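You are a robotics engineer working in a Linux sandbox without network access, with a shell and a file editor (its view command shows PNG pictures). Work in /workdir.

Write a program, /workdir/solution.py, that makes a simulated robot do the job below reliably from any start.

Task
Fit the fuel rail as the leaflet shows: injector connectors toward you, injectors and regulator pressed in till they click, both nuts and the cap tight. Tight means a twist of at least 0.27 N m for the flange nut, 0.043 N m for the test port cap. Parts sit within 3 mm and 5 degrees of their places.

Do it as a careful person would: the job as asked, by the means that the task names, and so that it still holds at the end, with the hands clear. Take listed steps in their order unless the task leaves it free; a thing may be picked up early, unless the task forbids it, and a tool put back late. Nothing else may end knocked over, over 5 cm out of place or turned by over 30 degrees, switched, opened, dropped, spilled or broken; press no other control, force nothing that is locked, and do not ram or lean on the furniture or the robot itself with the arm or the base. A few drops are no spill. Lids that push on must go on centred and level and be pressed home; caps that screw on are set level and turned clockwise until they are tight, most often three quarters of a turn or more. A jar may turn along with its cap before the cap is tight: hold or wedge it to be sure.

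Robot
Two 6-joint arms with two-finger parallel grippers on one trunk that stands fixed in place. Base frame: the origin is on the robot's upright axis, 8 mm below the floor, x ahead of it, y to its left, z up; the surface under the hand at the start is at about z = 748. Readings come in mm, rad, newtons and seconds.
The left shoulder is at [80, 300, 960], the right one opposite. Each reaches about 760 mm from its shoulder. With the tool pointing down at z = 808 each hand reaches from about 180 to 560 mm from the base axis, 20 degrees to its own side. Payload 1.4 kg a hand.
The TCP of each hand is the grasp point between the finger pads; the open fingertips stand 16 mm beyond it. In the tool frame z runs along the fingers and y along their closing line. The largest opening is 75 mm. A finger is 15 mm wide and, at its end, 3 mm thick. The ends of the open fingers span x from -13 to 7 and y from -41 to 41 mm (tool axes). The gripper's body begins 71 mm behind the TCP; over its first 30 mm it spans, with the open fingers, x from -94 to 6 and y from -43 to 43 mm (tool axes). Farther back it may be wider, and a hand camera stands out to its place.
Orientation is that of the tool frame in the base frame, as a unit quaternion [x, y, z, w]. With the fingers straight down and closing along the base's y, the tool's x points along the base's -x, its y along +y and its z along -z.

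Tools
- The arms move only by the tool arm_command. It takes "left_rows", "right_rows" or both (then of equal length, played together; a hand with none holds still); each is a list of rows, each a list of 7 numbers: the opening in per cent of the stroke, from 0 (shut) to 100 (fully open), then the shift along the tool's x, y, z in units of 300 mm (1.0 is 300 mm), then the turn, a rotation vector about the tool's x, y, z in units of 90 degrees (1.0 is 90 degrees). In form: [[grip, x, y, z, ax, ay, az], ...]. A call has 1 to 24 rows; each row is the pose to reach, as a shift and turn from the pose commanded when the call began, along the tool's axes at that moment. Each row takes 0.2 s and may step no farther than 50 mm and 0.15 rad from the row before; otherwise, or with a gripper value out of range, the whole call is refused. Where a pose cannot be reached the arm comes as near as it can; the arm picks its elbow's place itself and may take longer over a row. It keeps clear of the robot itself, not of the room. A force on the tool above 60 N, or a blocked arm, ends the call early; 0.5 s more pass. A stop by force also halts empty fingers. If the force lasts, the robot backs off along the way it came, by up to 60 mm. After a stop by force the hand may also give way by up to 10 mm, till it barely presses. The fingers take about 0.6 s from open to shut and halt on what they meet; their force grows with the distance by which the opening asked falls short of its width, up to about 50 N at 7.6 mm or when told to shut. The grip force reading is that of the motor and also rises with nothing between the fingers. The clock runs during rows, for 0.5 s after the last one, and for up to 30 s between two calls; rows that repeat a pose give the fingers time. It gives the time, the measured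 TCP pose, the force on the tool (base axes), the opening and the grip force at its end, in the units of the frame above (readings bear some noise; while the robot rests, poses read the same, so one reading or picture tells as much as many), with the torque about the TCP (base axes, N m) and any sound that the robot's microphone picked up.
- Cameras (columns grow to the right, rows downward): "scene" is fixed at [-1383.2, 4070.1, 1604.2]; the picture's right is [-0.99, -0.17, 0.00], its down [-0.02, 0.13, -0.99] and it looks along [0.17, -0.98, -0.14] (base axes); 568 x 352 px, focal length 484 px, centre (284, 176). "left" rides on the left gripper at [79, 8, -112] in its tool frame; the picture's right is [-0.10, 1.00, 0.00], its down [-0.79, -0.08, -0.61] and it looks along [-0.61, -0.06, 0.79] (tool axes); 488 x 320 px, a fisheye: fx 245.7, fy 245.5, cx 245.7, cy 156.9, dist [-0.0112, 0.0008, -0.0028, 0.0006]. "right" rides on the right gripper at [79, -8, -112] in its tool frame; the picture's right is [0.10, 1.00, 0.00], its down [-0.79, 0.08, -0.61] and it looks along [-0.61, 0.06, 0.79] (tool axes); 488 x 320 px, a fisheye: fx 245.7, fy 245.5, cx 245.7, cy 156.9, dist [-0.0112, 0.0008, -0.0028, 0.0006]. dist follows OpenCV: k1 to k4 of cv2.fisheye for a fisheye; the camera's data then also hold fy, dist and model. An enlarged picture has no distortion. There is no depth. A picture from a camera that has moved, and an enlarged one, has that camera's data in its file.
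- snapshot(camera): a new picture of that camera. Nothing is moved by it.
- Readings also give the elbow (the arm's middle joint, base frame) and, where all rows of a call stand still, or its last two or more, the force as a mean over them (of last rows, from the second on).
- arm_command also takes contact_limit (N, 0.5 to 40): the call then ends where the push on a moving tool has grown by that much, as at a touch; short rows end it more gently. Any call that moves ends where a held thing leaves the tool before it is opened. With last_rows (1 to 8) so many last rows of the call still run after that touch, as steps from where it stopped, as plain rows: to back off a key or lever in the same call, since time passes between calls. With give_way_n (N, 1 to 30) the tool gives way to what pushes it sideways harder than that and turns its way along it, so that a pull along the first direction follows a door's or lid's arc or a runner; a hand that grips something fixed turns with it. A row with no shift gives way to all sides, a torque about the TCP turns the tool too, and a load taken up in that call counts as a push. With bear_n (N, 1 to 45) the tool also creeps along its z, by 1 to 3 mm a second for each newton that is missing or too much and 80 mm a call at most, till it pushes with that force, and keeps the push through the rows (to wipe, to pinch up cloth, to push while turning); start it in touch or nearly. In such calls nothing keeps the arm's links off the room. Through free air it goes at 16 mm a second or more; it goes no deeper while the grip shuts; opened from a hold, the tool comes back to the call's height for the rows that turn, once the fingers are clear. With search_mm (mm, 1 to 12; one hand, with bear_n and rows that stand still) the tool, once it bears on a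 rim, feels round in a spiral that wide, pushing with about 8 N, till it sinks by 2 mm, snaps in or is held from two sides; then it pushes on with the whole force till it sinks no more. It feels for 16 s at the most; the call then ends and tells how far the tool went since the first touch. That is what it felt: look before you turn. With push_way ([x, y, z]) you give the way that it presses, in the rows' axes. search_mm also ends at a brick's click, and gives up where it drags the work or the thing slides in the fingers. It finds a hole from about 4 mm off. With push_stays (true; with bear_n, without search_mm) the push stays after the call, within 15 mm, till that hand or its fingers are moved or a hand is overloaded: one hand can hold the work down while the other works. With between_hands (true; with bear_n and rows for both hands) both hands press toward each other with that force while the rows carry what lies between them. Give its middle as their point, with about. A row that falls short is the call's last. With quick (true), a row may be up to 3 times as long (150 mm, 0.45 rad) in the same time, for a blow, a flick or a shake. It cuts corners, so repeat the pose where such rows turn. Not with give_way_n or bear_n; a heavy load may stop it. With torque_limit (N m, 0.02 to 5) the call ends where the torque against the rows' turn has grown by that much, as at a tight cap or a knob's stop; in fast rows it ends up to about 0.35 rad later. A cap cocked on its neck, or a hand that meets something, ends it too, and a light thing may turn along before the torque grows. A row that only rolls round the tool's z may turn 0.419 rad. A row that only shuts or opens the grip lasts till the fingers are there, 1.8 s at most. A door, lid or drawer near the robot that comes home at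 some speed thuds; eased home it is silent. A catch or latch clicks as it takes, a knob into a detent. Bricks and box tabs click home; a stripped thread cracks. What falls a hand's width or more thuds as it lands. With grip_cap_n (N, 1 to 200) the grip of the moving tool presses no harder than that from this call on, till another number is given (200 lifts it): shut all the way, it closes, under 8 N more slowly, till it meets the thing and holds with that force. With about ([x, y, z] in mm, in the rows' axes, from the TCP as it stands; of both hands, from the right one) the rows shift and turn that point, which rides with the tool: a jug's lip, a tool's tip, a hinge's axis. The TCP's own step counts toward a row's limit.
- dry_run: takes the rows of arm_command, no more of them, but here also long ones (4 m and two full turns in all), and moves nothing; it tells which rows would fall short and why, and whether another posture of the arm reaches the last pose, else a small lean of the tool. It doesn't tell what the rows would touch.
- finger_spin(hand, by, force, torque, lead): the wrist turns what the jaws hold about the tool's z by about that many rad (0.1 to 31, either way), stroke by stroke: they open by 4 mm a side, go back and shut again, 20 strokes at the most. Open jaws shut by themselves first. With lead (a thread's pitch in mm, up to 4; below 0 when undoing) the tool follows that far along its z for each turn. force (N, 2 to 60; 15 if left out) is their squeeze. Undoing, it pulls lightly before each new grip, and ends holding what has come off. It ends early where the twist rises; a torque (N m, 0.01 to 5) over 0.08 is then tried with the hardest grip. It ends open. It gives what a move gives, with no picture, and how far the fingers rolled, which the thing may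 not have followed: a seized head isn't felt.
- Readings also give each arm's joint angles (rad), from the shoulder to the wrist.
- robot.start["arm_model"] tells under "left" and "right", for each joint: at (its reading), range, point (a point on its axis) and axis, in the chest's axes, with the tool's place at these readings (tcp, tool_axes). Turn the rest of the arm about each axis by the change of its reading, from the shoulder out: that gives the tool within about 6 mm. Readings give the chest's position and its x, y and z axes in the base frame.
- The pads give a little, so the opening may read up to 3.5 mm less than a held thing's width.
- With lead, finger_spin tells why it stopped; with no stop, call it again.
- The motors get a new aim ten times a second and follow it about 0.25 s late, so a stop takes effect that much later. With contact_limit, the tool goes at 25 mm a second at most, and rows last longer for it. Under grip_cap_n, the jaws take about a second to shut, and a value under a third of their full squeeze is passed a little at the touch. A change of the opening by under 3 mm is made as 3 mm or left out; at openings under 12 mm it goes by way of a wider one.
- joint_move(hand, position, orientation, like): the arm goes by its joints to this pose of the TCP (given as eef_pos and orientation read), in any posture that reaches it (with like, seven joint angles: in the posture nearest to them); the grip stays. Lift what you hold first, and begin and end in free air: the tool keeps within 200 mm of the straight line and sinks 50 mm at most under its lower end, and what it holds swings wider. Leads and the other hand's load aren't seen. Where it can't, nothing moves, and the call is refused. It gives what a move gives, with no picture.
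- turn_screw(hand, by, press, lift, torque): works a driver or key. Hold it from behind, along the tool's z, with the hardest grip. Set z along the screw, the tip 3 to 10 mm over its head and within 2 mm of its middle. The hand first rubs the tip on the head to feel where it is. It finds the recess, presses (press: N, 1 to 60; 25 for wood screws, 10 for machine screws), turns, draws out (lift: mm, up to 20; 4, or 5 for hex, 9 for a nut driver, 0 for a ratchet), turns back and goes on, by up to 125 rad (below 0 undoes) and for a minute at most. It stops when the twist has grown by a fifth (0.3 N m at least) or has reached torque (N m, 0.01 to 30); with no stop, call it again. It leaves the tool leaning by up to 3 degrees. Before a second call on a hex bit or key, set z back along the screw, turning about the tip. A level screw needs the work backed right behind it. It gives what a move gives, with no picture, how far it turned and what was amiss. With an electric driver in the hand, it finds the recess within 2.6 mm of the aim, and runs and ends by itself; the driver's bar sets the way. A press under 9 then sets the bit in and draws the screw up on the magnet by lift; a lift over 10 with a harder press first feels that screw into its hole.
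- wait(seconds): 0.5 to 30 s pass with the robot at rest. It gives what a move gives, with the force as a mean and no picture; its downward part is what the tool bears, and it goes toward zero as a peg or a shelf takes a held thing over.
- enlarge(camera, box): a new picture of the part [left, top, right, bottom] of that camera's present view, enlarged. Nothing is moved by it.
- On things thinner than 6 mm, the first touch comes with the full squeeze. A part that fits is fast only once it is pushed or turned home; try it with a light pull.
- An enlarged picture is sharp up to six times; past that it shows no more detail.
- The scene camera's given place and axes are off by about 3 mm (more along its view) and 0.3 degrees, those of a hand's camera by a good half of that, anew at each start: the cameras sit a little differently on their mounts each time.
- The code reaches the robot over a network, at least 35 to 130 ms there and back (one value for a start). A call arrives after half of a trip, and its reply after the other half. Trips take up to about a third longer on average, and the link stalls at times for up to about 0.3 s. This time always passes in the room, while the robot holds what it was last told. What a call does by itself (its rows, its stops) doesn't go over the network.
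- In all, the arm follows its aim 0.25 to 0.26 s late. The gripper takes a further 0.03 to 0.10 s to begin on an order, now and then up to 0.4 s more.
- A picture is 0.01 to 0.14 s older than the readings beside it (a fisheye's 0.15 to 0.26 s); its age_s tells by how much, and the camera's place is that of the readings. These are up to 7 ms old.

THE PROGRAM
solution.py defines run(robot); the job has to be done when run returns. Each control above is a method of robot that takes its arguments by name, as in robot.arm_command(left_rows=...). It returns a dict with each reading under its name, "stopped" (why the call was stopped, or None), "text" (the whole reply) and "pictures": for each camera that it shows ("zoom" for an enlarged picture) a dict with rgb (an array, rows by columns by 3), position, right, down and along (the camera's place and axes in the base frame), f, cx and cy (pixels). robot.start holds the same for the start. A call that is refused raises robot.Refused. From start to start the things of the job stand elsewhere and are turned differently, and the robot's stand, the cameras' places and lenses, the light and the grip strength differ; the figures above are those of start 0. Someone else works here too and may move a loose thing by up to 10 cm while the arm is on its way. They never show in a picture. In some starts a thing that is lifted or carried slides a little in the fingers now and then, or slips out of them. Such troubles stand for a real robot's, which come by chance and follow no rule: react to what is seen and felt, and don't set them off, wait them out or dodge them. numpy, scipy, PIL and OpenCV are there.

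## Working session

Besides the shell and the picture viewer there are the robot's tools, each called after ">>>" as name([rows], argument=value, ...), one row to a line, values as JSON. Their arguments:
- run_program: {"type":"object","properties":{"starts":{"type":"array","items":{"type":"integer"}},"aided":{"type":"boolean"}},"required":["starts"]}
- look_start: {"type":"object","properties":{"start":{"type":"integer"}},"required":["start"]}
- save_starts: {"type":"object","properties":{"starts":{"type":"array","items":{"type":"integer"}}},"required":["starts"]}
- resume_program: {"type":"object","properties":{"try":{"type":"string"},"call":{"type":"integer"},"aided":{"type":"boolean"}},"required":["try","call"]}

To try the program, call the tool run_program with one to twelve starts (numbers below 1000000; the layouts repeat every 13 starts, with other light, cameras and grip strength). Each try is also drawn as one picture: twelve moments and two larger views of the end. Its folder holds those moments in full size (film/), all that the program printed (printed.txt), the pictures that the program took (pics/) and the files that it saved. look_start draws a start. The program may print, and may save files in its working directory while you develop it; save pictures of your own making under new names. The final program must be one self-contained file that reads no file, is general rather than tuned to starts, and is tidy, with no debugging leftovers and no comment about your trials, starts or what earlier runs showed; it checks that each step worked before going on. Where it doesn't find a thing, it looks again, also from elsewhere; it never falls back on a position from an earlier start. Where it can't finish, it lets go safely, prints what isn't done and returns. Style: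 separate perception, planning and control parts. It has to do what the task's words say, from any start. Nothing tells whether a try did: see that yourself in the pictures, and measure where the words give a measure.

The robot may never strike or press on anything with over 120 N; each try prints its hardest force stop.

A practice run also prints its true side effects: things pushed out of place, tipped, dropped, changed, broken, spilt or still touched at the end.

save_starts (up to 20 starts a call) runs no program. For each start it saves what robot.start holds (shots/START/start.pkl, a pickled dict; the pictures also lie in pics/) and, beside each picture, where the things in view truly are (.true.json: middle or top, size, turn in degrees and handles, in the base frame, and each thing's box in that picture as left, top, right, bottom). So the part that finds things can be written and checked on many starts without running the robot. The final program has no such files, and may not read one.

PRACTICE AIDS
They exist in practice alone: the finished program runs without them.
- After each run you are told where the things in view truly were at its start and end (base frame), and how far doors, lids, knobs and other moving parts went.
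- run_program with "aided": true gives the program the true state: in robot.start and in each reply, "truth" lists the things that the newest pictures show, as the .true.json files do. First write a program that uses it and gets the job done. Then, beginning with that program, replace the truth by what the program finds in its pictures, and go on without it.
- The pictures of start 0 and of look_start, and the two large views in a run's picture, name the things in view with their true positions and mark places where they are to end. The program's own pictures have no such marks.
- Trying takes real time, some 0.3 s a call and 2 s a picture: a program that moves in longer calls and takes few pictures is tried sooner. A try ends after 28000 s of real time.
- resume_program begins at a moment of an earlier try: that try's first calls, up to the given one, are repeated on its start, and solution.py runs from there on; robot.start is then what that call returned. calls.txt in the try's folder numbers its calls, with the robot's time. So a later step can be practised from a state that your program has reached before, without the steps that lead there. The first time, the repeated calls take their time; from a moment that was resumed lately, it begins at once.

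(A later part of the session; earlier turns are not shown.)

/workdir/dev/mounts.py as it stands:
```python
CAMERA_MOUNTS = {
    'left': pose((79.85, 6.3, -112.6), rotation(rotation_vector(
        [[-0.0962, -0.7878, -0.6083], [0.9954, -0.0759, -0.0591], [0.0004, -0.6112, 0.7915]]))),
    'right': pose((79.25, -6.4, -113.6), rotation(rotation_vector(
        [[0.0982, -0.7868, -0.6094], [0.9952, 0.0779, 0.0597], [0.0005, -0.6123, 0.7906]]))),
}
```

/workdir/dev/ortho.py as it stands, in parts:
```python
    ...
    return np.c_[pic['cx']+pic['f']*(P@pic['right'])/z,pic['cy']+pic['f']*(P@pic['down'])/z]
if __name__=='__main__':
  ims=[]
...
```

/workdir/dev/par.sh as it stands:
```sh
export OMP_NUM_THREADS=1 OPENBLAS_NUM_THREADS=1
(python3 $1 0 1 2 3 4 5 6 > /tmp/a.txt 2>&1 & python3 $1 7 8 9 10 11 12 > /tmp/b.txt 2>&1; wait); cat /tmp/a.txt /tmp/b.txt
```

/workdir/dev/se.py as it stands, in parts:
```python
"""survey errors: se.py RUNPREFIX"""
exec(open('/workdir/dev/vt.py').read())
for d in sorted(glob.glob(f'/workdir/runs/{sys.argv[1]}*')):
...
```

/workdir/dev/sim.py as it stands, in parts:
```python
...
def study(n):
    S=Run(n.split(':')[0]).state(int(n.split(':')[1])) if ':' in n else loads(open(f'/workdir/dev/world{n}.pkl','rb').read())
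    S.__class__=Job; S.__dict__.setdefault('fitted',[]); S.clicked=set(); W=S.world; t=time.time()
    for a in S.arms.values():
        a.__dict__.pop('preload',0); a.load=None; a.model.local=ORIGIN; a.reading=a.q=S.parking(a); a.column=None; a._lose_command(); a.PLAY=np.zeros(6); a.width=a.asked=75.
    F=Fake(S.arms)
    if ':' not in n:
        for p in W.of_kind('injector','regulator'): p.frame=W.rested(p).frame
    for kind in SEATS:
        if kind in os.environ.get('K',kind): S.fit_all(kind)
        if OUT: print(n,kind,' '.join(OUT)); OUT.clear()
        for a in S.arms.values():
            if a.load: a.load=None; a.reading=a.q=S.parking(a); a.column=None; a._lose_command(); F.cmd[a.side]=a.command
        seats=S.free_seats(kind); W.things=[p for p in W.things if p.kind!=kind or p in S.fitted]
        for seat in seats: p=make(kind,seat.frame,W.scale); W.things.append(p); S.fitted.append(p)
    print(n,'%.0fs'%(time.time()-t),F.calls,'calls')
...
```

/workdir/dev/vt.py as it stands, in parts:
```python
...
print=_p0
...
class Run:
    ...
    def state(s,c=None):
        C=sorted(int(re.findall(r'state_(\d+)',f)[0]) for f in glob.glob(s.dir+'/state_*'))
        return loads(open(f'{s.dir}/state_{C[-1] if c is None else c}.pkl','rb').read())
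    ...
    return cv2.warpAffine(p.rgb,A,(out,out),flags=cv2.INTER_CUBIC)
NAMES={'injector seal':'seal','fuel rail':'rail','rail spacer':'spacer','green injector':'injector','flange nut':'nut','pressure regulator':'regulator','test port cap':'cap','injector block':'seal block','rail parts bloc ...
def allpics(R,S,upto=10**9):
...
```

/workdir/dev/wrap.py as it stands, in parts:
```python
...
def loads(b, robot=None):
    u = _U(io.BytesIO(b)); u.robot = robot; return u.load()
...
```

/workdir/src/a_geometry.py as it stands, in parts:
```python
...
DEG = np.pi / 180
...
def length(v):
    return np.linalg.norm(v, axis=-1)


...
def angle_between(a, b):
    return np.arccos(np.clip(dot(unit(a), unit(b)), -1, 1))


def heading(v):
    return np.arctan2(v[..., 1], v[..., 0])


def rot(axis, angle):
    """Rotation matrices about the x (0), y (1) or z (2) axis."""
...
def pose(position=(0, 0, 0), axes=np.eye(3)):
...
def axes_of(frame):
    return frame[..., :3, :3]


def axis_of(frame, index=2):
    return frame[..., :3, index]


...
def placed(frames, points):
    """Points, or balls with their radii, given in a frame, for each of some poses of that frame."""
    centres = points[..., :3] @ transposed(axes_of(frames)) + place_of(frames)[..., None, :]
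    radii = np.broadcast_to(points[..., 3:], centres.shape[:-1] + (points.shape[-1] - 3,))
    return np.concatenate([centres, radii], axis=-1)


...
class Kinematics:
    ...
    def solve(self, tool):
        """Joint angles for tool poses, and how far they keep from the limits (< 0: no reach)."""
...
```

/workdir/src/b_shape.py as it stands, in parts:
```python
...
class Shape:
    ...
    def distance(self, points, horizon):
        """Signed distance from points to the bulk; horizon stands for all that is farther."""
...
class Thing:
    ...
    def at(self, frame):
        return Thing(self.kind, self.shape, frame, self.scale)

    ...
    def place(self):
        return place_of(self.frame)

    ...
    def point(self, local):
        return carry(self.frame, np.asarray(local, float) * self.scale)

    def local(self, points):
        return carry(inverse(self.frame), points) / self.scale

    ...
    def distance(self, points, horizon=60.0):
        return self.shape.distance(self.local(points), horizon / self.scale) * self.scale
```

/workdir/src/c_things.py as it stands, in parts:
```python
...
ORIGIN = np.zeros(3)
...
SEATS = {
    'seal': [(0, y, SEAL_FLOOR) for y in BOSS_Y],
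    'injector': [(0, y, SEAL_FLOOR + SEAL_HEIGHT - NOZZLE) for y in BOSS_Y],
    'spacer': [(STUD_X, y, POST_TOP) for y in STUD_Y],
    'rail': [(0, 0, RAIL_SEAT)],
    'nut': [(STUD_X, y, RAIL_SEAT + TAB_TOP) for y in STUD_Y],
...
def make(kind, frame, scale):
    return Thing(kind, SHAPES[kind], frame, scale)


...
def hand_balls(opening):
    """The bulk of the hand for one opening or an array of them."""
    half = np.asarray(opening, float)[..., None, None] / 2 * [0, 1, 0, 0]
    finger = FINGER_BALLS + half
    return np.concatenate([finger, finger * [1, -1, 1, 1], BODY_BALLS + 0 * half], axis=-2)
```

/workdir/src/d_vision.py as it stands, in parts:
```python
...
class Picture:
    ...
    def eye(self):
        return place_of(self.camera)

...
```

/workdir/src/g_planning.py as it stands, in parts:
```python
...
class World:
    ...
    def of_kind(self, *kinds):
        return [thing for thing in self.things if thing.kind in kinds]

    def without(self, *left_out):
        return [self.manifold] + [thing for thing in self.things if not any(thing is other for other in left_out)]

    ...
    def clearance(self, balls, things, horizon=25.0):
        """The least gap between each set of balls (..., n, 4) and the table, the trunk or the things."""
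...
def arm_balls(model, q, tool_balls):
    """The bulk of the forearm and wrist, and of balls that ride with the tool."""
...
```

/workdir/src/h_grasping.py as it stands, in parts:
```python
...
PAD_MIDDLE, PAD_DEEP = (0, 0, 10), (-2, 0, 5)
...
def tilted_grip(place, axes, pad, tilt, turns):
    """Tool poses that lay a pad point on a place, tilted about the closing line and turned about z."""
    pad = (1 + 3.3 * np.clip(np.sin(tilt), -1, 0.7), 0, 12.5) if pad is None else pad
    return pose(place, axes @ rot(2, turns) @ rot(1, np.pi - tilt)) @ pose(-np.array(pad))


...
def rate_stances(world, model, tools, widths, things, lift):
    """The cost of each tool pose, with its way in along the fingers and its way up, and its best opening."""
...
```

View /workdir/pics/o1.png

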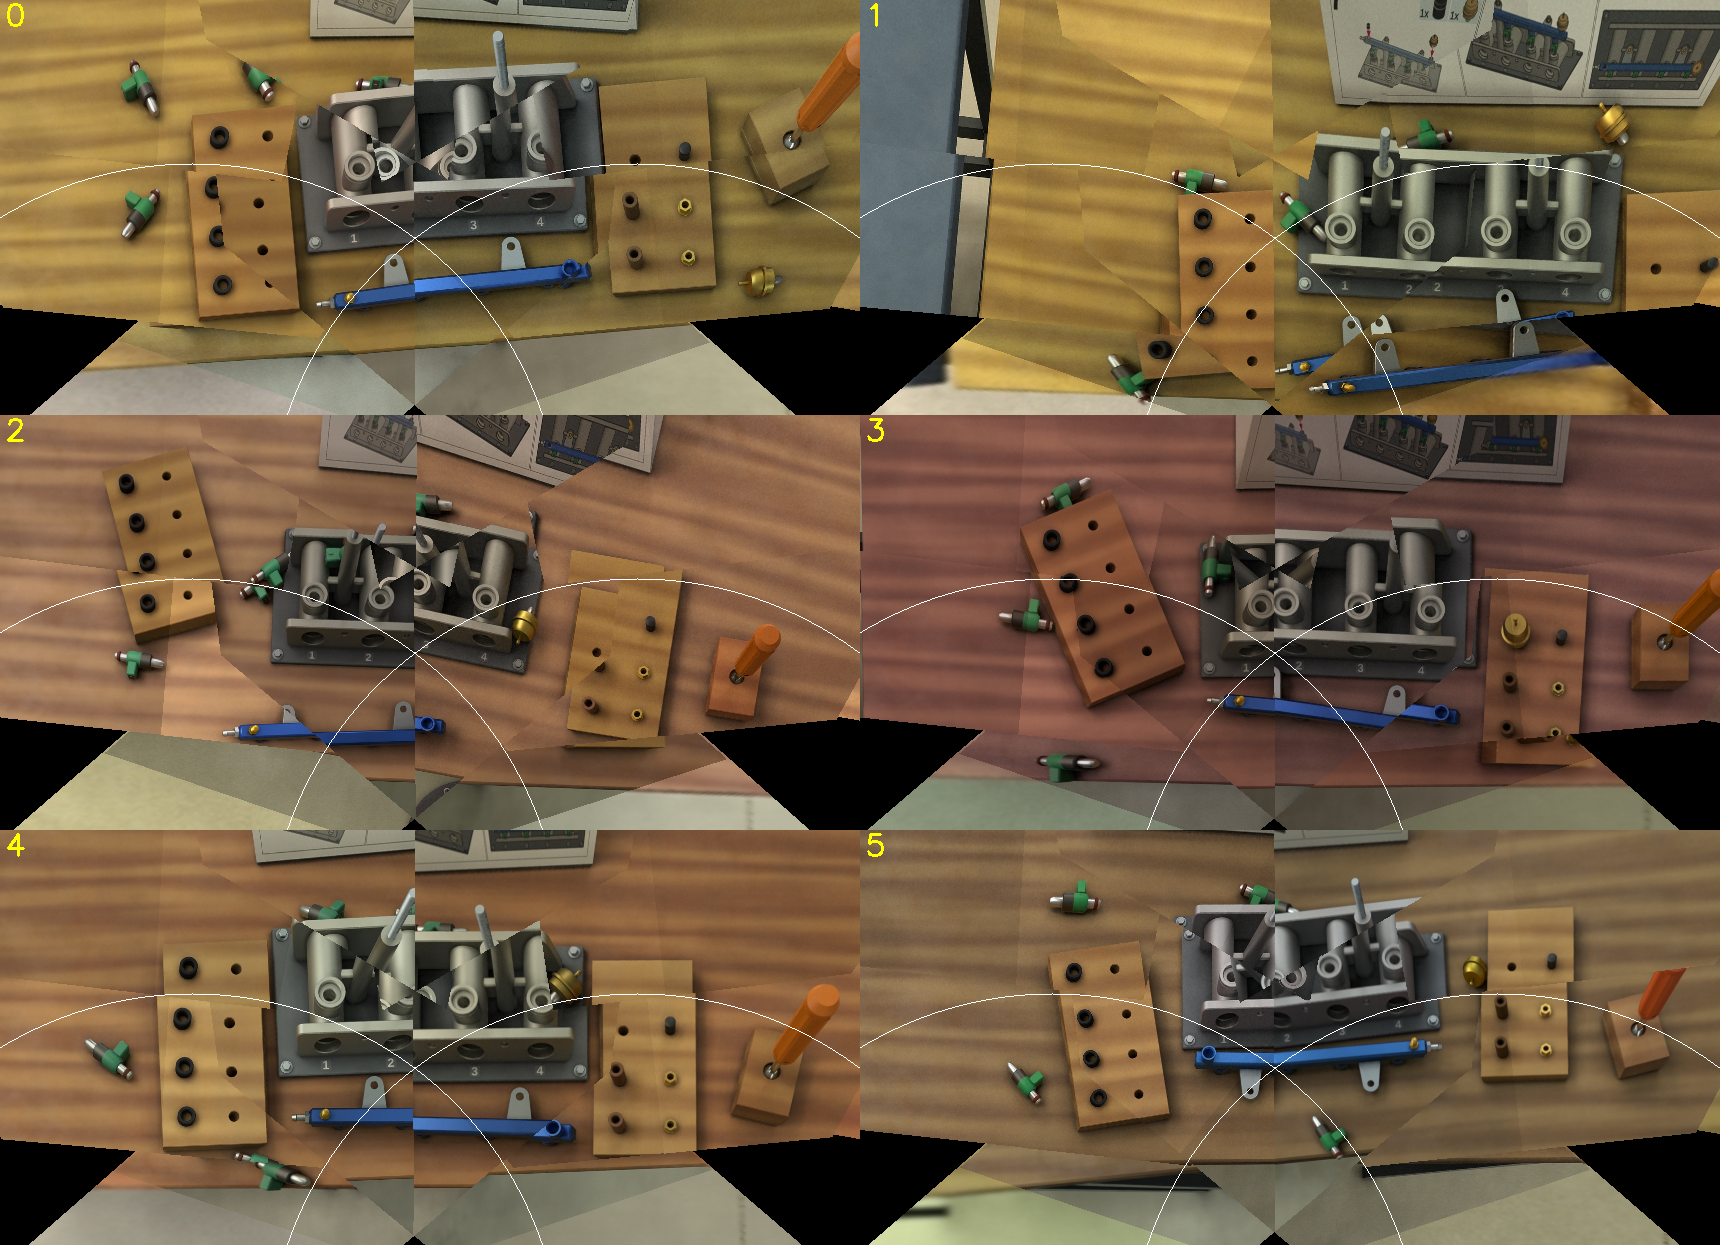

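View /workdir/pics/o2.png

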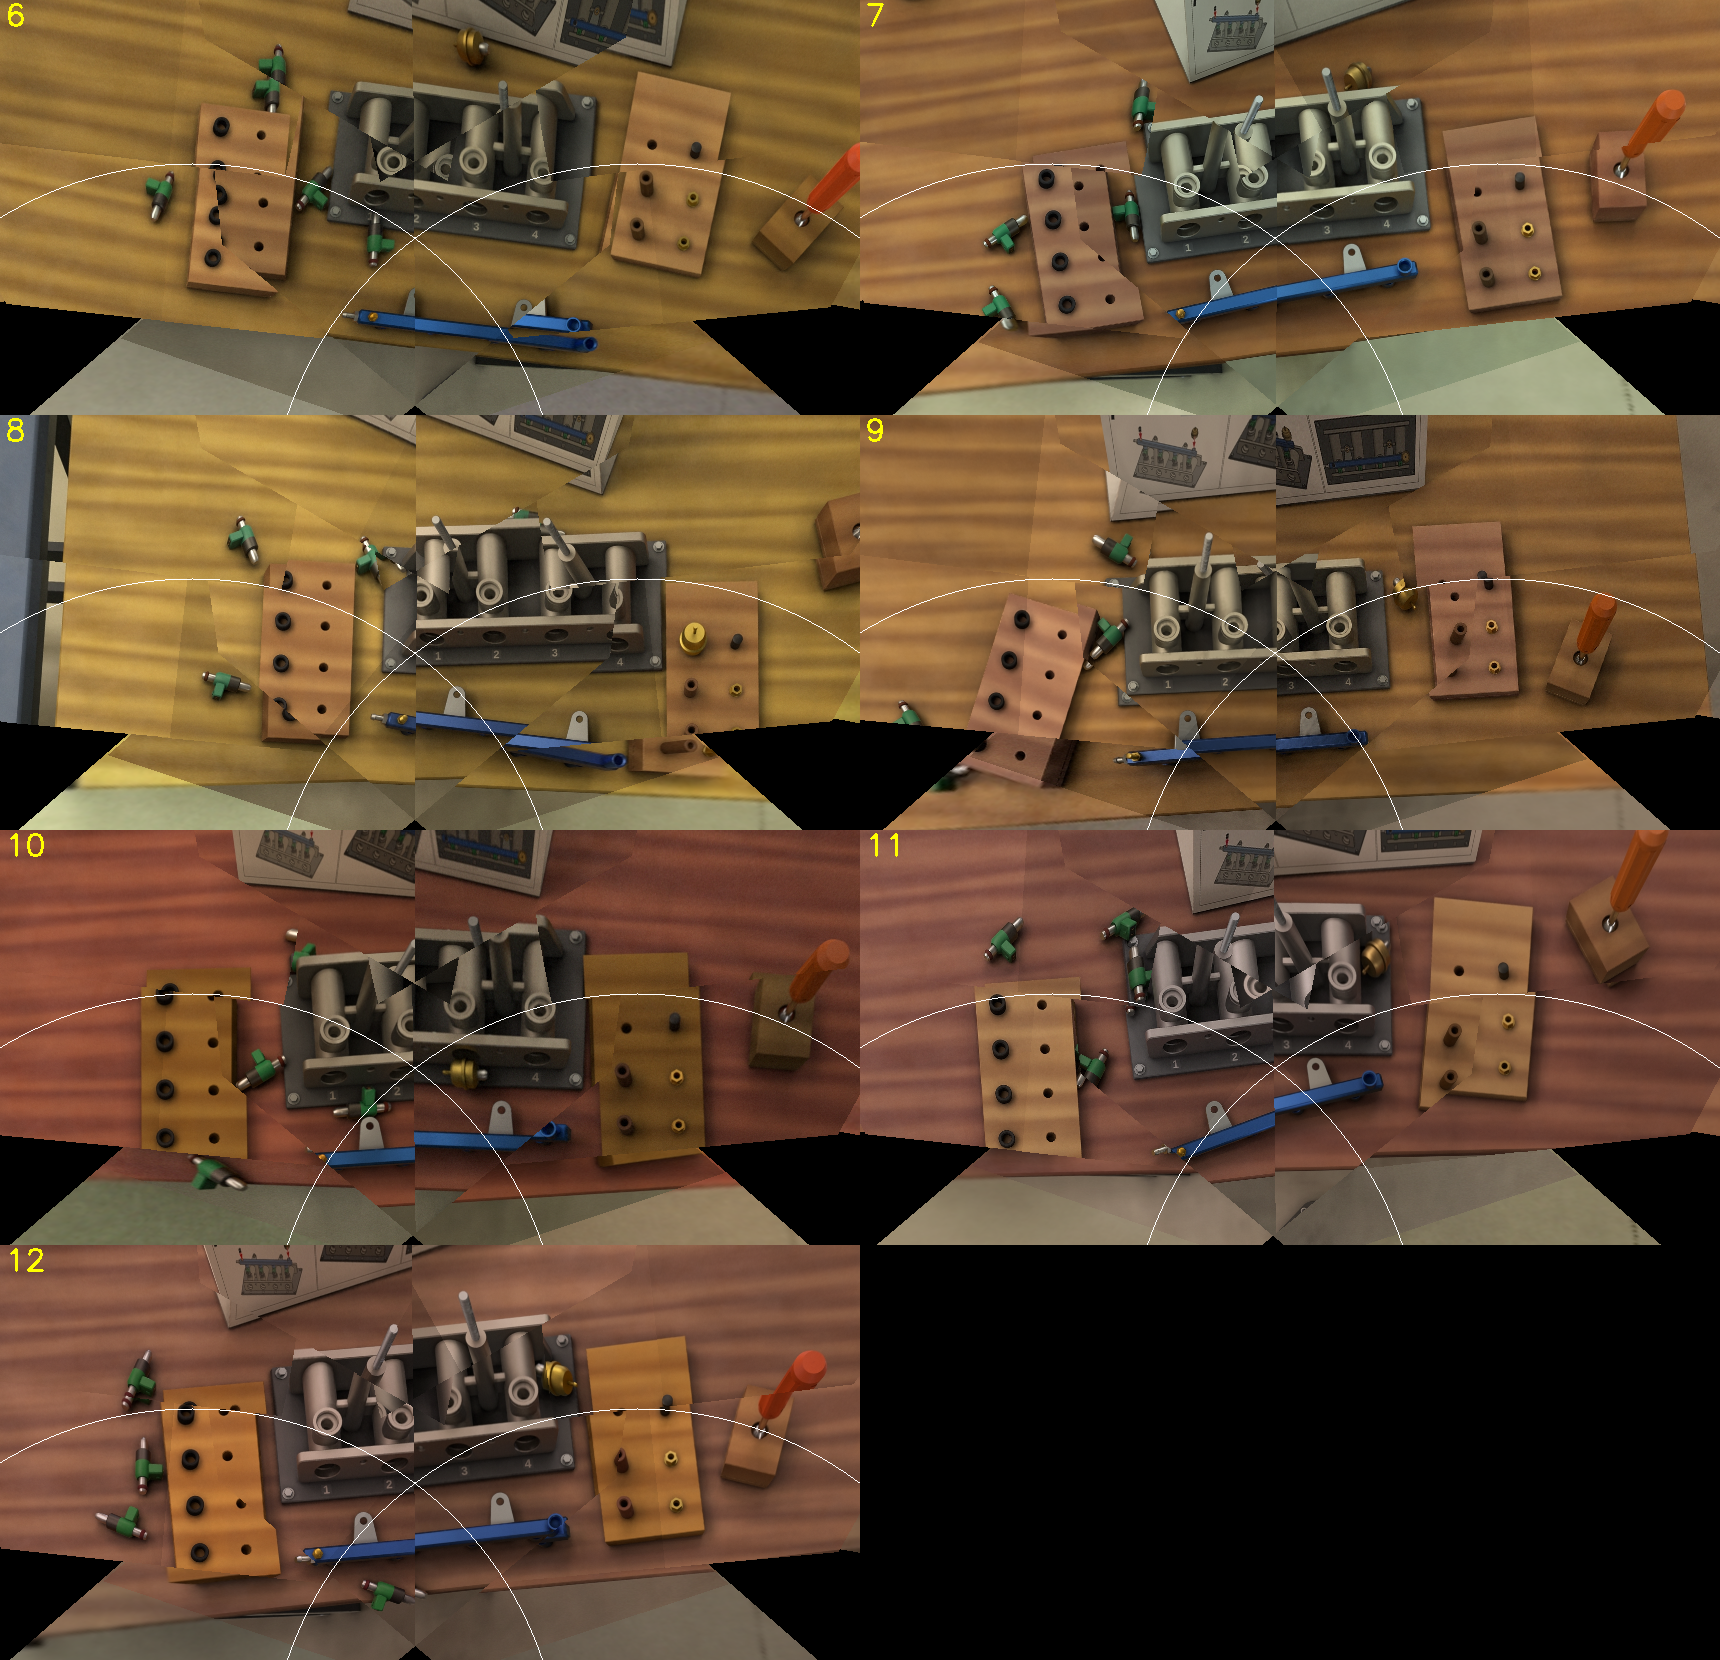

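```bash
cd /workdir && cat dev/vt.py | head -75; cat dev/fake.py; python3 - <<'E'
exec(open('/workdir/dev/vt.py').read())
for r,c in (('048_start39',232),('048_start27',130),('048_start28',133),('048_start29',138),('048_start43',133),('048_start31',134),('048_start32',139),('048_start33',129),('048_start34',124),('048_start35',231),('048_start36',126),('048_start25',129)):
    S=Run(r).state(c); W=S.world; M=W.manifold
    print('L%d'%(int(r[9:])%13),M.place.round(),'%.0f'%(heading(axis_of(M.frame,0))/DEG),'%.2f'%M.scale,' | '.join('%s %s ax%s'%(p.kind[:3],M.local(p.middle).astype(int),(axes_of(M.frame).T@axis_of(p.frame)).round(1)) for p in W.of_kind('injector','regulator') if abs(M.local(p.middle)[1])<240).replace('  ',' '))
E
```

```text
import pickle,glob,sys,os,time
for f in sorted(glob.glob('/workdir/src/[a-z]_*.py')): exec(compile(open(f).read(),f,'exec'))
exec(open('/workdir/dev/mounts.py').read())
np.set_printoptions(precision=2,suppress=True,linewidth=170)
def loadlog(n): return pickle.load(open(glob.glob(f'/workdir/runs/{n}*/log.pkl')[0],'rb'))
def sheet(ims,cols,sc=1,labels=None,name='a',flip=False):
    out=[]
    for k,im in enumerate(ims):
        im=im[...,::-1] if im.ndim==3 else np.dstack([im]*3)
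        if flip: im=im[::-1,::-1]
        im=cv2.resize(np.ascontiguousarray(im),None,fx=sc,fy=sc,interpolation=cv2.INTER_AREA if sc<1 else cv2.INTER_CUBIC)
        if labels is not None: cv2.putText(im,str(labels[k]),(3,14),0,.5,(0,255,255),1)
        out.append(im)
    H=max(i.shape[0] for i in out); W=max(i.shape[1] for i in out); rows=-(-len(out)//cols); M=np.zeros((rows*H,cols*W,3),np.uint8)
    for k,i in enumerate(out): M[k//cols*H:k//cols*H+i.shape[0],k%cols*W:k%cols*W+i.shape[1]]=i
    cv2.imwrite(f'/workdir/pics/{name}.png',M)
def readcam(d): return pose(d['position'],Rotation.from_matrix(np.stack([d['right'],d['down'],d['along']],1)).as_matrix())
def readtool(st,side): return pose(st[side+'_eef_pos'],Rotation.from_quat(st[side+'_orientation']).as_matrix())
def overlay(pic,things,others=(),sc=1.5,pitch=5,handmask=False):
    im=cv2.resize(pic.rgb,None,fx=sc,fy=sc,interpolation=cv2.INTER_CUBIC)
    for t in things:
        tr=EdgeTrace(pic,t,[o for o in (*things,*others) if o is not t],pitch)
        for u,v in tr.pixels: cv2.circle(im,(int(((u+.5)*sc-.5)*16),int(((v+.5)*sc-.5)*16)),12,(255,0,0),-1,cv2.LINE_AA,4)
    if handmask:
        g=np.stack(np.meshgrid(np.arange(im.shape[1]),np.arange(im.shape[0])),-1).reshape(-1,2)
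        m=np.isfinite(pic.hand.first_hit(pic.eye,pic.rays((g+.5)/sc-.5))).reshape(im.shape[:2]).astype(np.uint8)
        im[m!=cv2.erode(m,np.ones((2,2)))]=(0,255,0)
    return im

def run(robot): pass
_p0=print
exec(open('/workdir/dev/wrap.py').read())
print=_p0
def dbg(*a): print(*a)
def checkpoint(*a): pass
class Run:
    def __init__(s,n):
        s.dir=glob.glob(f'/workdir/runs/{n}'+('' if n.endswith('/') else '*'))[0]; s.log,N=pickle.load(open(s.dir+'/log.pkl','rb')); s.notes=[loads(b) for b in N]; s.by={e['call']:e for e in s.log}
    def rgb(s,call):
        F=sorted(glob.glob(s.dir+'/pics/*.png'),key=lambda f:int(os.path.basename(f).split('_')[0])); C=[e['call'] for e in s.log if e['name'] in('snapshot','enlarge')]
        return cv2.imread(F[C.index(call)-len(C)])[...,::-1].copy()
    def fill(s,p):
        if getattr(p,'call',None) is not None: p.rgb=s.rgb(p.call)
        return p
    def tagged(s,tag): return [n for n in s.notes if n['tag']==tag]
    def state(s,c=None):
        C=sorted(int(re.findall(r'state_(\d+)',f)[0]) for f in glob.glob(s.dir+'/state_*'))
        return loads(open(f'{s.dir}/state_{C[-1] if c is None else c}.pkl','rb').read())
    def truth(s,upto=10**9):
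        T=[]
        for e in s.log:
            if e['call']>upto: break
            for t in e['reply'].get('truth') or []:
                T=[u for u in T if not(u['name']==t['name'] and length(np.subtract(u['centre'],t['centre']))<8)]+[t]
        return T
def survey(n):
    R=Run(('020' if n<2 else '021')+f'_start{n}/'); S=R.state()
    P=[R.fill(p) for p in S.pictures()]
    return R,S,P
def crop(p,c,half=45,out=120):
    u=p.project(np.array(c,float)); h=half*p.focal[0]/length(c-p.eye)
    A=np.array([[out/2/h,0,out/2-u[0]*out/2/h],[0,out/2/h,out/2-u[1]*out/2/h]])
    return cv2.warpAffine(p.rgb,A,(out,out),flags=cv2.INTER_CUBIC)
NAMES={'injector seal':'seal','fuel rail':'rail','rail spacer':'spacer','green injector':'injector','flange nut':'nut','pressure regulator':'regulator','test port cap':'cap','injector block':'seal block','rail parts block':'parts block','leaflet':'leaflet','nut driver stand':'driver'}
def allpics(R,S,upto=10**9):
    out=[]; last={}
    for e in R.log:
        if 'left_joint angles' in e['reply']: last=e['reply']
        if e['name']=='snapshot' and e['call']<=upto:
            arm=S.arms[e['kw']['camera']]; arm.column=None; arm._read(last); d=dict(e['reply']['pictures'][arm.side]); d['rgb']=R.rgb(e['call']); out.append(arm.blank_picture(d))
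    return out
class Fake:
    """kinematic stand-in: perfect tracking, black pictures"""
    Refused=RuntimeError
    def __init__(s,arms):
        s.cmd={k:a.command for k,a in arms.items()}; s.width={k:a.width for k,a in arms.items()}; s.lens={k:a.lens for k,a in arms.items()}; s.rows=0; s.calls=0
        for a in arms.values(): a.robot=s; a.DEAD_BAND=np.zeros(6)
    def reply(s):
        r=dict(stopped=None,text='')
        for k,T in s.cmd.items():
            kin=Kinematics(k); q=kin.solve(T)[0]; sg=kin.sign
            r.update({k+'_eef_pos':place_of(T),k+'_orientation':Rotation.from_matrix(axes_of(T)).as_quat(),k+'_width':s.width[k],k+'_force':np.zeros(3),k+'_wrist_torque':np.zeros(3),k+'_joint angles':[-sg*q[0],q[1],0,q[2]+np.pi/2,q[3],sg*q[4]+np.pi/2,-sg*q[5]]})
        return r
    def arm_command(s,**kw):
        for k in s.cmd:
            if k+'_rows' in kw:
                r=np.array(kw[k+'_rows']); P=s.cmd[k]@pose(r[:,1:4]*300,rotation(r[:,4:]*np.pi/2)); d=difference(P,np.concatenate([[s.cmd[k]],P[:-1]]))
                assert length(d[:,:3]).max()<50 and length(d[:,3:]).max()<.15,d
                s.cmd[k]=P[-1]; s.width[k]=r[-1,0]*.75; s.rows+=len(r); s.calls+=1
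        return s.reply()
    def snapshot(s,camera): return dict(pictures={camera:s.lens[camera]})
    def enlarge(s,camera,box): return dict(pictures={'zoom':s.lens[camera]})
L0 [526. -52. 752.] 2 1.00 inj [184 75 10] ax[ 0.3 1. -0. ]
L1 [ 417. -253.  743.] -2 0.95 inj [ 26 200 16] ax[0.7 0.8 0. ] | inj [150 64 15] ax[ 0.4 -0.9 -0. ] | reg [ 188 -161  19] ax[0.5 0.8 0.3]
L2 [507.   9. 739.] -5 0.87 inj [ 56 218 13] ax[-0.4 0.9 -0.2] | inj [153 -38 13] ax[-0. 1. 0.] | inj [ 70 104 64] ax[-0.2 -0. -1. ] | reg [  1 -192  25] ax[-1.  0.2 0. ]
L3 [488. -81. 736.] 1 0.93 inj [ 86 182 16] ax[-1.  0.1 -0. ]
L4 [519. -19. 749.] 1 1.00 inj [140  4 15] ax[0.1 1. 0. ] | inj [-210 232  10] ax[ 0.5 0.8 -0. ] | inj [155 135 13] ax[-0.5 -0.8 0.2] | reg [ 58 -188  25] ax[ 0.7 -0.7 -0. ]
L5 [566. -33. 735.] 3 0.87 inj [-221 -10  10] ax[-0.8 -0.6 0. ] | inj [151 65 10] ax[0.4 0.9 0. ]
L6 [517. -61. 753.] -5 0.88 inj [-86 113 12] ax[-1. -0.1 -0.1] | inj [-32 205 21] ax[-0.6 0.7 -0.3] | reg [ 153 -114  19] ax[-0.8 0.6 0.3]
L7 [533. -25. 744.] 5 0.92 inj [158 196 10] ax[-1.  0.2 0. ] | inj [ 10 218 14] ax[ 0.9 0.3 -0.2] | reg [ 171 -133  21] ax[-0.7 0.4 0.6]
L8 [ 504. -155.  744.] -1 0.89 inj [143 -8 14] ax[0.2 1. 0. ] | inj [105 234 10] ax[ 0.9 0.4 -0. ]
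L9 [474.  31. 740.] 6 0.87 inj [ 35 230 11] ax[ 0.7 -0.7 0.1] | inj [173 188 10] ax[-0.5 -0.9 -0. ]
L10 [501. -24. 735.] 2 1.00 inj [-71 103 16] ax[ 0. -1. -0.] | inj [-52 234 11] ax[ 0.1 -1.  0.1] | inj [153 171 13] ax[-0.5 -0.8 0.2] | reg [-58 -44 25] ax[ 0. 1. -0.]
L12 [531. -21. 738.] 5 0.98 inj [-211  64  10] ax[0.4 0.9 0. ] | reg [ 52 -187  25] ax[-0.4 -0.9 0. ]
```

```bash
cd /workdir && cat > dev/hard.py <<'E'
exec(open('/workdir/dev/vt.py').read())
ST={0:('048_start39',232),1:('048_start27',130),2:('048_start28',133),3:('048_start29',138),4:('048_start43',133),5:('048_start31',134),6:('048_start32',139),7:('048_start33',129),8:('048_start34',124),9:('048_start35',231),10:('048_start36',126),12:('048_start25',129)}
def world(n):
    f=f'/workdir/dev/w{n}.pkl'
    if not os.path.exists(f): open(f,'wb').write(open(f'/workdir/runs/{ST[n][0]}/state_{ST[n][1]}.pkl','rb').read() if n in ST else open(f'/workdir/dev/world{n}.pkl','rb').read())
    S=loads(open(f,'rb').read())
    for a in S.arms.values(): a.model.local=ORIGIN
    return S
def cem(f,lo,hi,n=4000,it=6):
    r=np.random.default_rng(0); lo,hi=np.array(lo,float),np.array(hi,float)
    x=r.uniform(lo,hi,(n*10,len(lo))); s=f(x)
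    for k in range(it):
        top=x[np.argsort(-s)[:60]]; x=np.clip(np.vstack([top,np.repeat(top,n//60,0)+r.normal(size=(n//60*60,len(lo)))*(hi-lo)*.05*.7**k]),lo,hi); s=f(x)
    return s.max(),x[s.argmax()]
def score(W,m,part,tools,opening,mm=.04):
    q,mg=m.solve(tools); s=-30+100*np.minimum(mg-mm,0); ok=mg>mm
    if ok.any(): s[ok]=np.maximum(W.clearance(arm_balls(m,q[ok],hand_balls(np.broadcast_to(opening,len(ok))[ok])),W.without(part),12),-29)
    return s
if __name__=='__main__' and 'NOMAIN' not in globals():
  for n in map(int,sys.argv[1:]):
    S=world(n); W=S.world; M=W.manifold
    for p in W.of_kind('injector','regulator'):
        l=M.local(p.middle)
        if not(l[0]>60 and abs(l[1])<170): continue
        out=[]
        for side,a in S.arms.items():
          for skew in (0,35):
            inj=p.kind=='injector'
            def tools(x):
                return p.frame@pose(x[:,:1]*Z*p.scale,rot(2,x[:,1])@rot(0,x[:,3])@rot(1,x[:,2]))@pose(-np.c_[x[:,4],0*x[:,4],0*x[:,4]+12.5])
            def f(x):
                w=np.where((x[:,0]>20)&(x[:,0]<56),22.4,13) if inj else np.where(x[:,0]<12,13,np.where(abs(x[:,0]-27.5)<7,39.6,34))
                return score(W,a.model,p,tools(x),(w*p.scale+9*abs(np.sin(x[:,3])))/np.cos(x[:,3])+6)
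            s,x=cem(f,[4,-3.2,-3.2,-skew*DEG,-2.8],[70 if inj else 38,3.2,3.2,skew*DEG,3.3])
            T=tools(x[None])[0]
            if s>-20: out.append('%s sk%d: %.1f z%d tilt%d/%d'%(side[0],x[3]/DEG,s,x[0],angle_between(axis_of(T),-Z)/DEG,np.arcsin(abs(T[2,1]))/DEG))
        print(n,p.kind[:3],l.astype(int),' | '.join(out))
E
sh dev/par.sh dev/hard.py
```

```text
0 inj [184  75  10] l sk0: -4.2 z70 tilt50/46 | l sk12: -1.8 z70 tilt55/55 | r sk0: -11.3 z4 tilt43/32 | r sk17: -6.3 z4 tilt51/7
1 inj [150  64  15] l sk0: -6.3 z4 tilt61/25 | l sk-21: 3.1 z9 tilt59/48 | r sk0: 12.0 z68 tilt4/2 | r sk2: 12.0 z70 tilt9/1
1 reg [ 188 -161   19] r sk0: 12.0 z19 tilt7/0 | r sk33: 12.0 z31 tilt44/1
2 inj [153 -38  13] l sk0: -9.3 z69 tilt40/29 | l sk4: -8.5 z70 tilt55/20 | r sk0: 4.5 z14 tilt51/8 | r sk17: 5.9 z11 tilt46/0
2 inj [ 70 104  64] l sk0: 6.3 z4 tilt74/9 | l sk32: 12.0 z4 tilt28/28 | r sk0: 3.9 z5 tilt44/0 | r sk-35: 8.9 z4 tilt53/40
4 inj [140   4  15] l sk0: -12.1 z69 tilt47/29 | l sk33: -8.7 z68 tilt61/56 | r sk0: -12.8 z7 tilt40/38 | r sk33: -9.2 z21 tilt64/50
4 inj [155 135  13] l sk0: 1.7 z19 tilt29/29 | l sk-3: 1.5 z19 tilt30/30 | r sk0: -17.0 z61 tilt61/20 | r sk-29: -15.2 z70 tilt52/47
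5 inj [151  65  10] l sk0: -10.4 z70 tilt42/42 | l sk9: -10.3 z70 tilt43/42 | r sk0: -14.7 z34 tilt63/36 | r sk27: -11.3 z4 tilt49/45
6 reg [ 153 -114   19] r sk0: 8.6 z11 tilt29/6 | r sk35: 12.0 z36 tilt23/6
7 reg [ 171 -133   21] r sk0: -0.8 z11 tilt40/30 | r sk35: 7.1 z27 tilt42/3
8 inj [143  -8  14] l sk11: -19.5 z69 tilt68/43 | r sk0: 3.3 z70 tilt32/9 | r sk34: 3.4 z13 tilt33/10
```

```bash
cd /workdir && cat > dev/hard2.py <<'E'
NOMAIN=1
exec(open('/workdir/dev/hard.py').read())
for n in map(int,sys.argv[1:]):
    if n not in (0,4,5,7): continue
    S=world(n); W=S.world; M=W.manifold
    p=min(W.of_kind('injector','regulator'),key=lambda p:length(M.local(p.middle)-(150,0,0)))
    print(n,'tip',M.local(p.place).astype(int),'top',M.local(p.point(79*Z)).astype(int),'conn',M.local(p.point((-28,0,48))).astype(int))
    W.things=[t for t in W.things if t.kind!='injector']
    for x0 in (135,150,165,185):
        row=[]
        for y0 in (-100,-50,0,50,100,150):
            best=[]
            for side,a in S.arms.items():
                def tools(x):
                    return pose(M.point(np.c_[0*x[:,0]+x0,0*x[:,0]+y0,x[:,0]]),rot(2,x[:,1])@rot(1,np.pi-x[:,2])@rot(2,x[:,3]))@pose(-np.c_[x[:,5],x[:,4]/2,0*x[:,4]+16])
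                def f(x):
                    s=score(W,a.model,p,tools(x),abs(x[:,4])); return np.where(s>1.5,100-x[:,0],s)
                s,x=cem(f,[5,-1.5,0,-3.2,-75,-4],[90,1.5,1.6,3.2,75,6],1200,7); best.append((100-s,side[0],abs(x[4])))
            row.append('%3d%s w%2d'%min(best))
        print(' x',x0,'  '.join(row))
E
(python3 dev/hard2.py 0 4 > /tmp/a.txt & python3 dev/hard2.py 5 > /tmp/b.txt; wait); cat /tmp/a.txt /tmp/b.txt
```

```text
0 tip [165  39  11] top [187 115  11] conn [205  77   9]
 x 135  19r w 8   22r w23   30r w17   30r w45   26l w45    5l w51
 x 150   5r w 2   16r w17   20r w66   29l w18   10l w16    5l w69
 x 165   5r w36    9r w14   14r w16   21l w21   12l w22    5l w67
 x 185   5r w53    5r w69   11r w65   13l w72    5l w51    5l w43
4 tip [143 -35  11] top [152  42  11] conn [125  14  25]
 x 135  25r w25   32r w71   36r w72   30l w40   24l w44    5l w62
 x 150  17r w75   28r w32   30r w 4   23l w 0    6l w59    5l w48
 x 165  12r w22   21r w21   24l w59   15l w44    5l w 0    5l w61
 x 185   5r w59    5r w71   24l w64    6l w50    5l w40    5l w43
5 tip [143  25  11] top [174  97  11] conn [136  80   9]
 x 135  32r w48   40r w31   40r w40   34l w15   28l w53    9l w27
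 x 150  30r w68   37r w 0   37r w24   32l w 7   25l w17    5l w53
 x 165  29r w69   36r w37   36r w24   38l w65   22l w38    5l w59
 x 185  23r w24   38r w56   41r w 3   26l w45   19l w11    5l w21
```

```bash
cd /workdir && cat > dev/hard3.py <<'E'
NOMAIN=1
exec(open('/workdir/dev/hard.py').read())
for n in map(int,sys.argv[1:]):
    S=world(n); W=S.world; M=W.manifold; p=W.of_kind('rail')[0]; s=W.scale
    W.things=[t for t in W.things if t.kind not in('injector','spacer')]+[make(k,pose(M.point(x),axes_of(M.frame)),s) for k in('injector','spacer') for x in SEATS[k]]
    seat=pose(M.point(SEATS['rail'][0]),axes_of(M.frame)); out=[]
    for side,a in S.arms.items():
        for lean,w,pad in((0,21.5,PAD_DEEP),(45,24.3,PAD_MIDDLE),(-45,24.3,PAD_MIDDLE)):
            row=''
            for y in np.array((0,15,25,45,68,91))*a.kinematics.sign:
                G=np.concatenate([tilted_grip(s*np.array((0,y,24.5)),rot(1,lean*DEG)@rot(2,np.pi/2),pad,t*DEG,np.array([0,np.pi])) for t in range(-70,71,5)])
                own=(p.at(np.eye(4)).distance(placed(G,hand_balls(w*s+12))[...,:3].reshape(-1,3)).reshape(len(G),-1)-hand_balls(0)[:,3]).min(1)>1.3
                c0=rate_stances(W,a.model,p.frame@G,np.full(len(G),w*s),W.without(p),24)[0]; c1=rate_stances(W,a.model,seat@G,np.full(len(G),w*s),W.without(p),30)[0]
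                c0[~own]=c1[~own]=np.inf
                row+='B' if np.isfinite(c0+c1).any() else 'b' if np.isfinite(c0).any() and np.isfinite(c1).any() else 'p' if np.isfinite(c0).any() else 's' if np.isfinite(c1).any() else '.'
            if row.strip('.'): out.append('%s%d %s'%(side[0],lean,row))
    print(n,M.local(p.place).astype(int),' '.join(out))
E
sh dev/par.sh dev/hard3.py
```

```text
0 [-135   -4   -2] l0 pppBB. l-45 BBB.BB r0 BBBBB. r-45 BBB.BB
1 [-130   26    0] l0 ppppb. l-45 sss.ss r0 BBBBB. r-45 sss.ss
2 [-187   78   -1] l0 BBBB.. l-45 BBB.BB r0 BBBB.. r-45 BBB.BB
3 [-125   -4   -1] l0 ppBBB. l-45 BBB.BB r0 BBBBB. r-45 BBB.BB
4 [-133  -16    0] l0 pppBB. l-45 BBB.BB r0 bbBBB. r-45 BBB.BB
5 [-98   5  -2] l0 pppp.. l45 ppp... l-45 sss.ss r0 pppb.. r45 ppp.p. r-45 sss.ss
6 [-212  -39    0] l0 ppppp. l45 .pp... l-45 BBB.BB r0 BBBBB. r45 ppp... r-45 BBB.ss
7 [-147    6    0] l0 ppBBp. l-45 BBB.BB r0 BBBBp. r-45 BBB.BB
8 [-172   23    0] l0 ppppp. l-45 BBB.BB r0 BBBBB. r-45 BBB.BB
9 [-151   16    0] l0 BBBB.. l-45 BBB.BB r0 BBBB.. r-45 BBB.BB
10 [-145    0    0] l0 pBBBB. l-45 BBB.BB r0 BBBBB. r-45 BBB.BB
11 [-152  -10   -1] l0 BBBBB. l-45 BBB.BB r0 BBBBp. r-45 BBB.BB
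12 [-150    0    0] l0 pppBB. l-45 BBB.BB r0 pBBBB. r-45 BBB.BB
```

```bash
cd /workdir && sed -i "s#dev/world{n}.pkl#dev/w{n}.pkl#g" dev/sim.py && K=rail V=1 python3 dev/sim.py 4 7 12 2>&1 | grep -E "plan|SETB|no view|calls" | awk '!s[$0]++' | cut -c1-140 | head -30
```

```text
 plan rail inf 
SETBACK there is no way to bring the rail to its place
4 3s 8 calls
7 3s 8 calls
12 3s 8 calls
```

```bash
cd /workdir && grep -h -B6 "TEXT stopped" runs/048_start{28,33,35}/dbg.txt | grep -E "tamp|stopped|press" | cut -c1-170 | head -14; grep -h "press" runs/048_start{28,33,35}/dbg.txt | sed -E 's/ +/ /g' | head -12; grep -h lowered runs/048_start{29,32,36}/dbg.txt | awk '{gsub(/[][]/," "); printf "%s ",$5}'
```

```text
[242]  tamp right 0.9749218908175528 [ 6.  0. 16.] 0.8794479699008689
[250] TEXT stopped in row 3 (right hand): the force on the tool passed its limit at 60 N (the readings are from after the stop); the commanded pose is now the measured on
[148]  tamp left 0.8680071158082253 [ 6.  0. 16.] 1.2559107333508448
[153] TEXT stopped in row 3 (left hand): the force on the tool passed its limit at 68 N (the readings are from after the stop); the commanded pose is now the measured one
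[326]   press 20 [-0.43 -1.68 -4.39 -0.67  0.27  0.24] [-1.64 -0.61 21.95] 13.3
[329]  tamp right 0.6890663785959086 [ 6.  0. 16.] 0.8570022589207563
[334] TEXT stopped in row 3 (right hand): the force on the tool passed its limit at 60 N (the readings are from after the stop); the commanded pose is now the measured on
[160] press 20 [-1.76 0.88 -8.08 0.3 0.4 0.07] [-4.32 3.38 21.33] 12.6
[189] press 20 [-1.14 0.48 -7.16 0.2 0.37 -0. ] [-2.98 0.96 19.56] 13.3
[218] press 20 [-0.62 1.5 -6.82 0.44 0.05 0.11] [-2.51 1.11 18.8 ] 13.4
[259] press 20 [-0.7 -1.07 -6.05 -0.48 0.35 0.36] [-0.1 0.03 15.87] 13.0
[306] press 14 [-0.28 -0.76 -2.97 -0.15 -0.07 -0.02] [ 3.7 0.7 17.1] 34.2
[162] press 24 [-1.74 1.72 -9.72 0.48 0.4 -0.03] [-3.44 2.35 22.89] 0.0
[191] press 20 [ 7.02 -3.11 -11.3 -0.59 -1.5 0.58] [-1.58 0.58 10.65] 14.4
[221] press 20 [-1.06 0.19 -5.17 -0.06 0.24 0.12] [-1.41 -0.48 21.73] 13.7
[229] press 24 [ 0.99 0.89 -10.36 0.1 -0.12 0. ] [-1.09 0.11 20.57] 0.0
[260] press 20 [-2.93 1.35 -7.19 0.28 0.85 0.06] [ 0.27 -0.42 19.28] 14.1
[303] press 14 [-1.72 -0.03 -2.51 0.03 0.55 -0.21] [-2.56 0.93 20.38] 19.6
[369] press 14 [-0.79 -0.78 -2.62 -0.32 0.34 0.06] [-5.28 -2.51 17.42] 19.6
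1.03 0.61 2.12 -0.32 -0.71 0.32 1.69 0.61 0.14 -0.3 1. 2.5 -0.39 5.99 1.78 1.2 0.54 0.59 1.83 0.71 -1.88 1.67 0.93 2.75 1.64 -0.26 1.48 2.28 2.11 2.56 1.68 1.14 2.05 1.68 2.29 2.1 2.94 2.1 -0.24 
```

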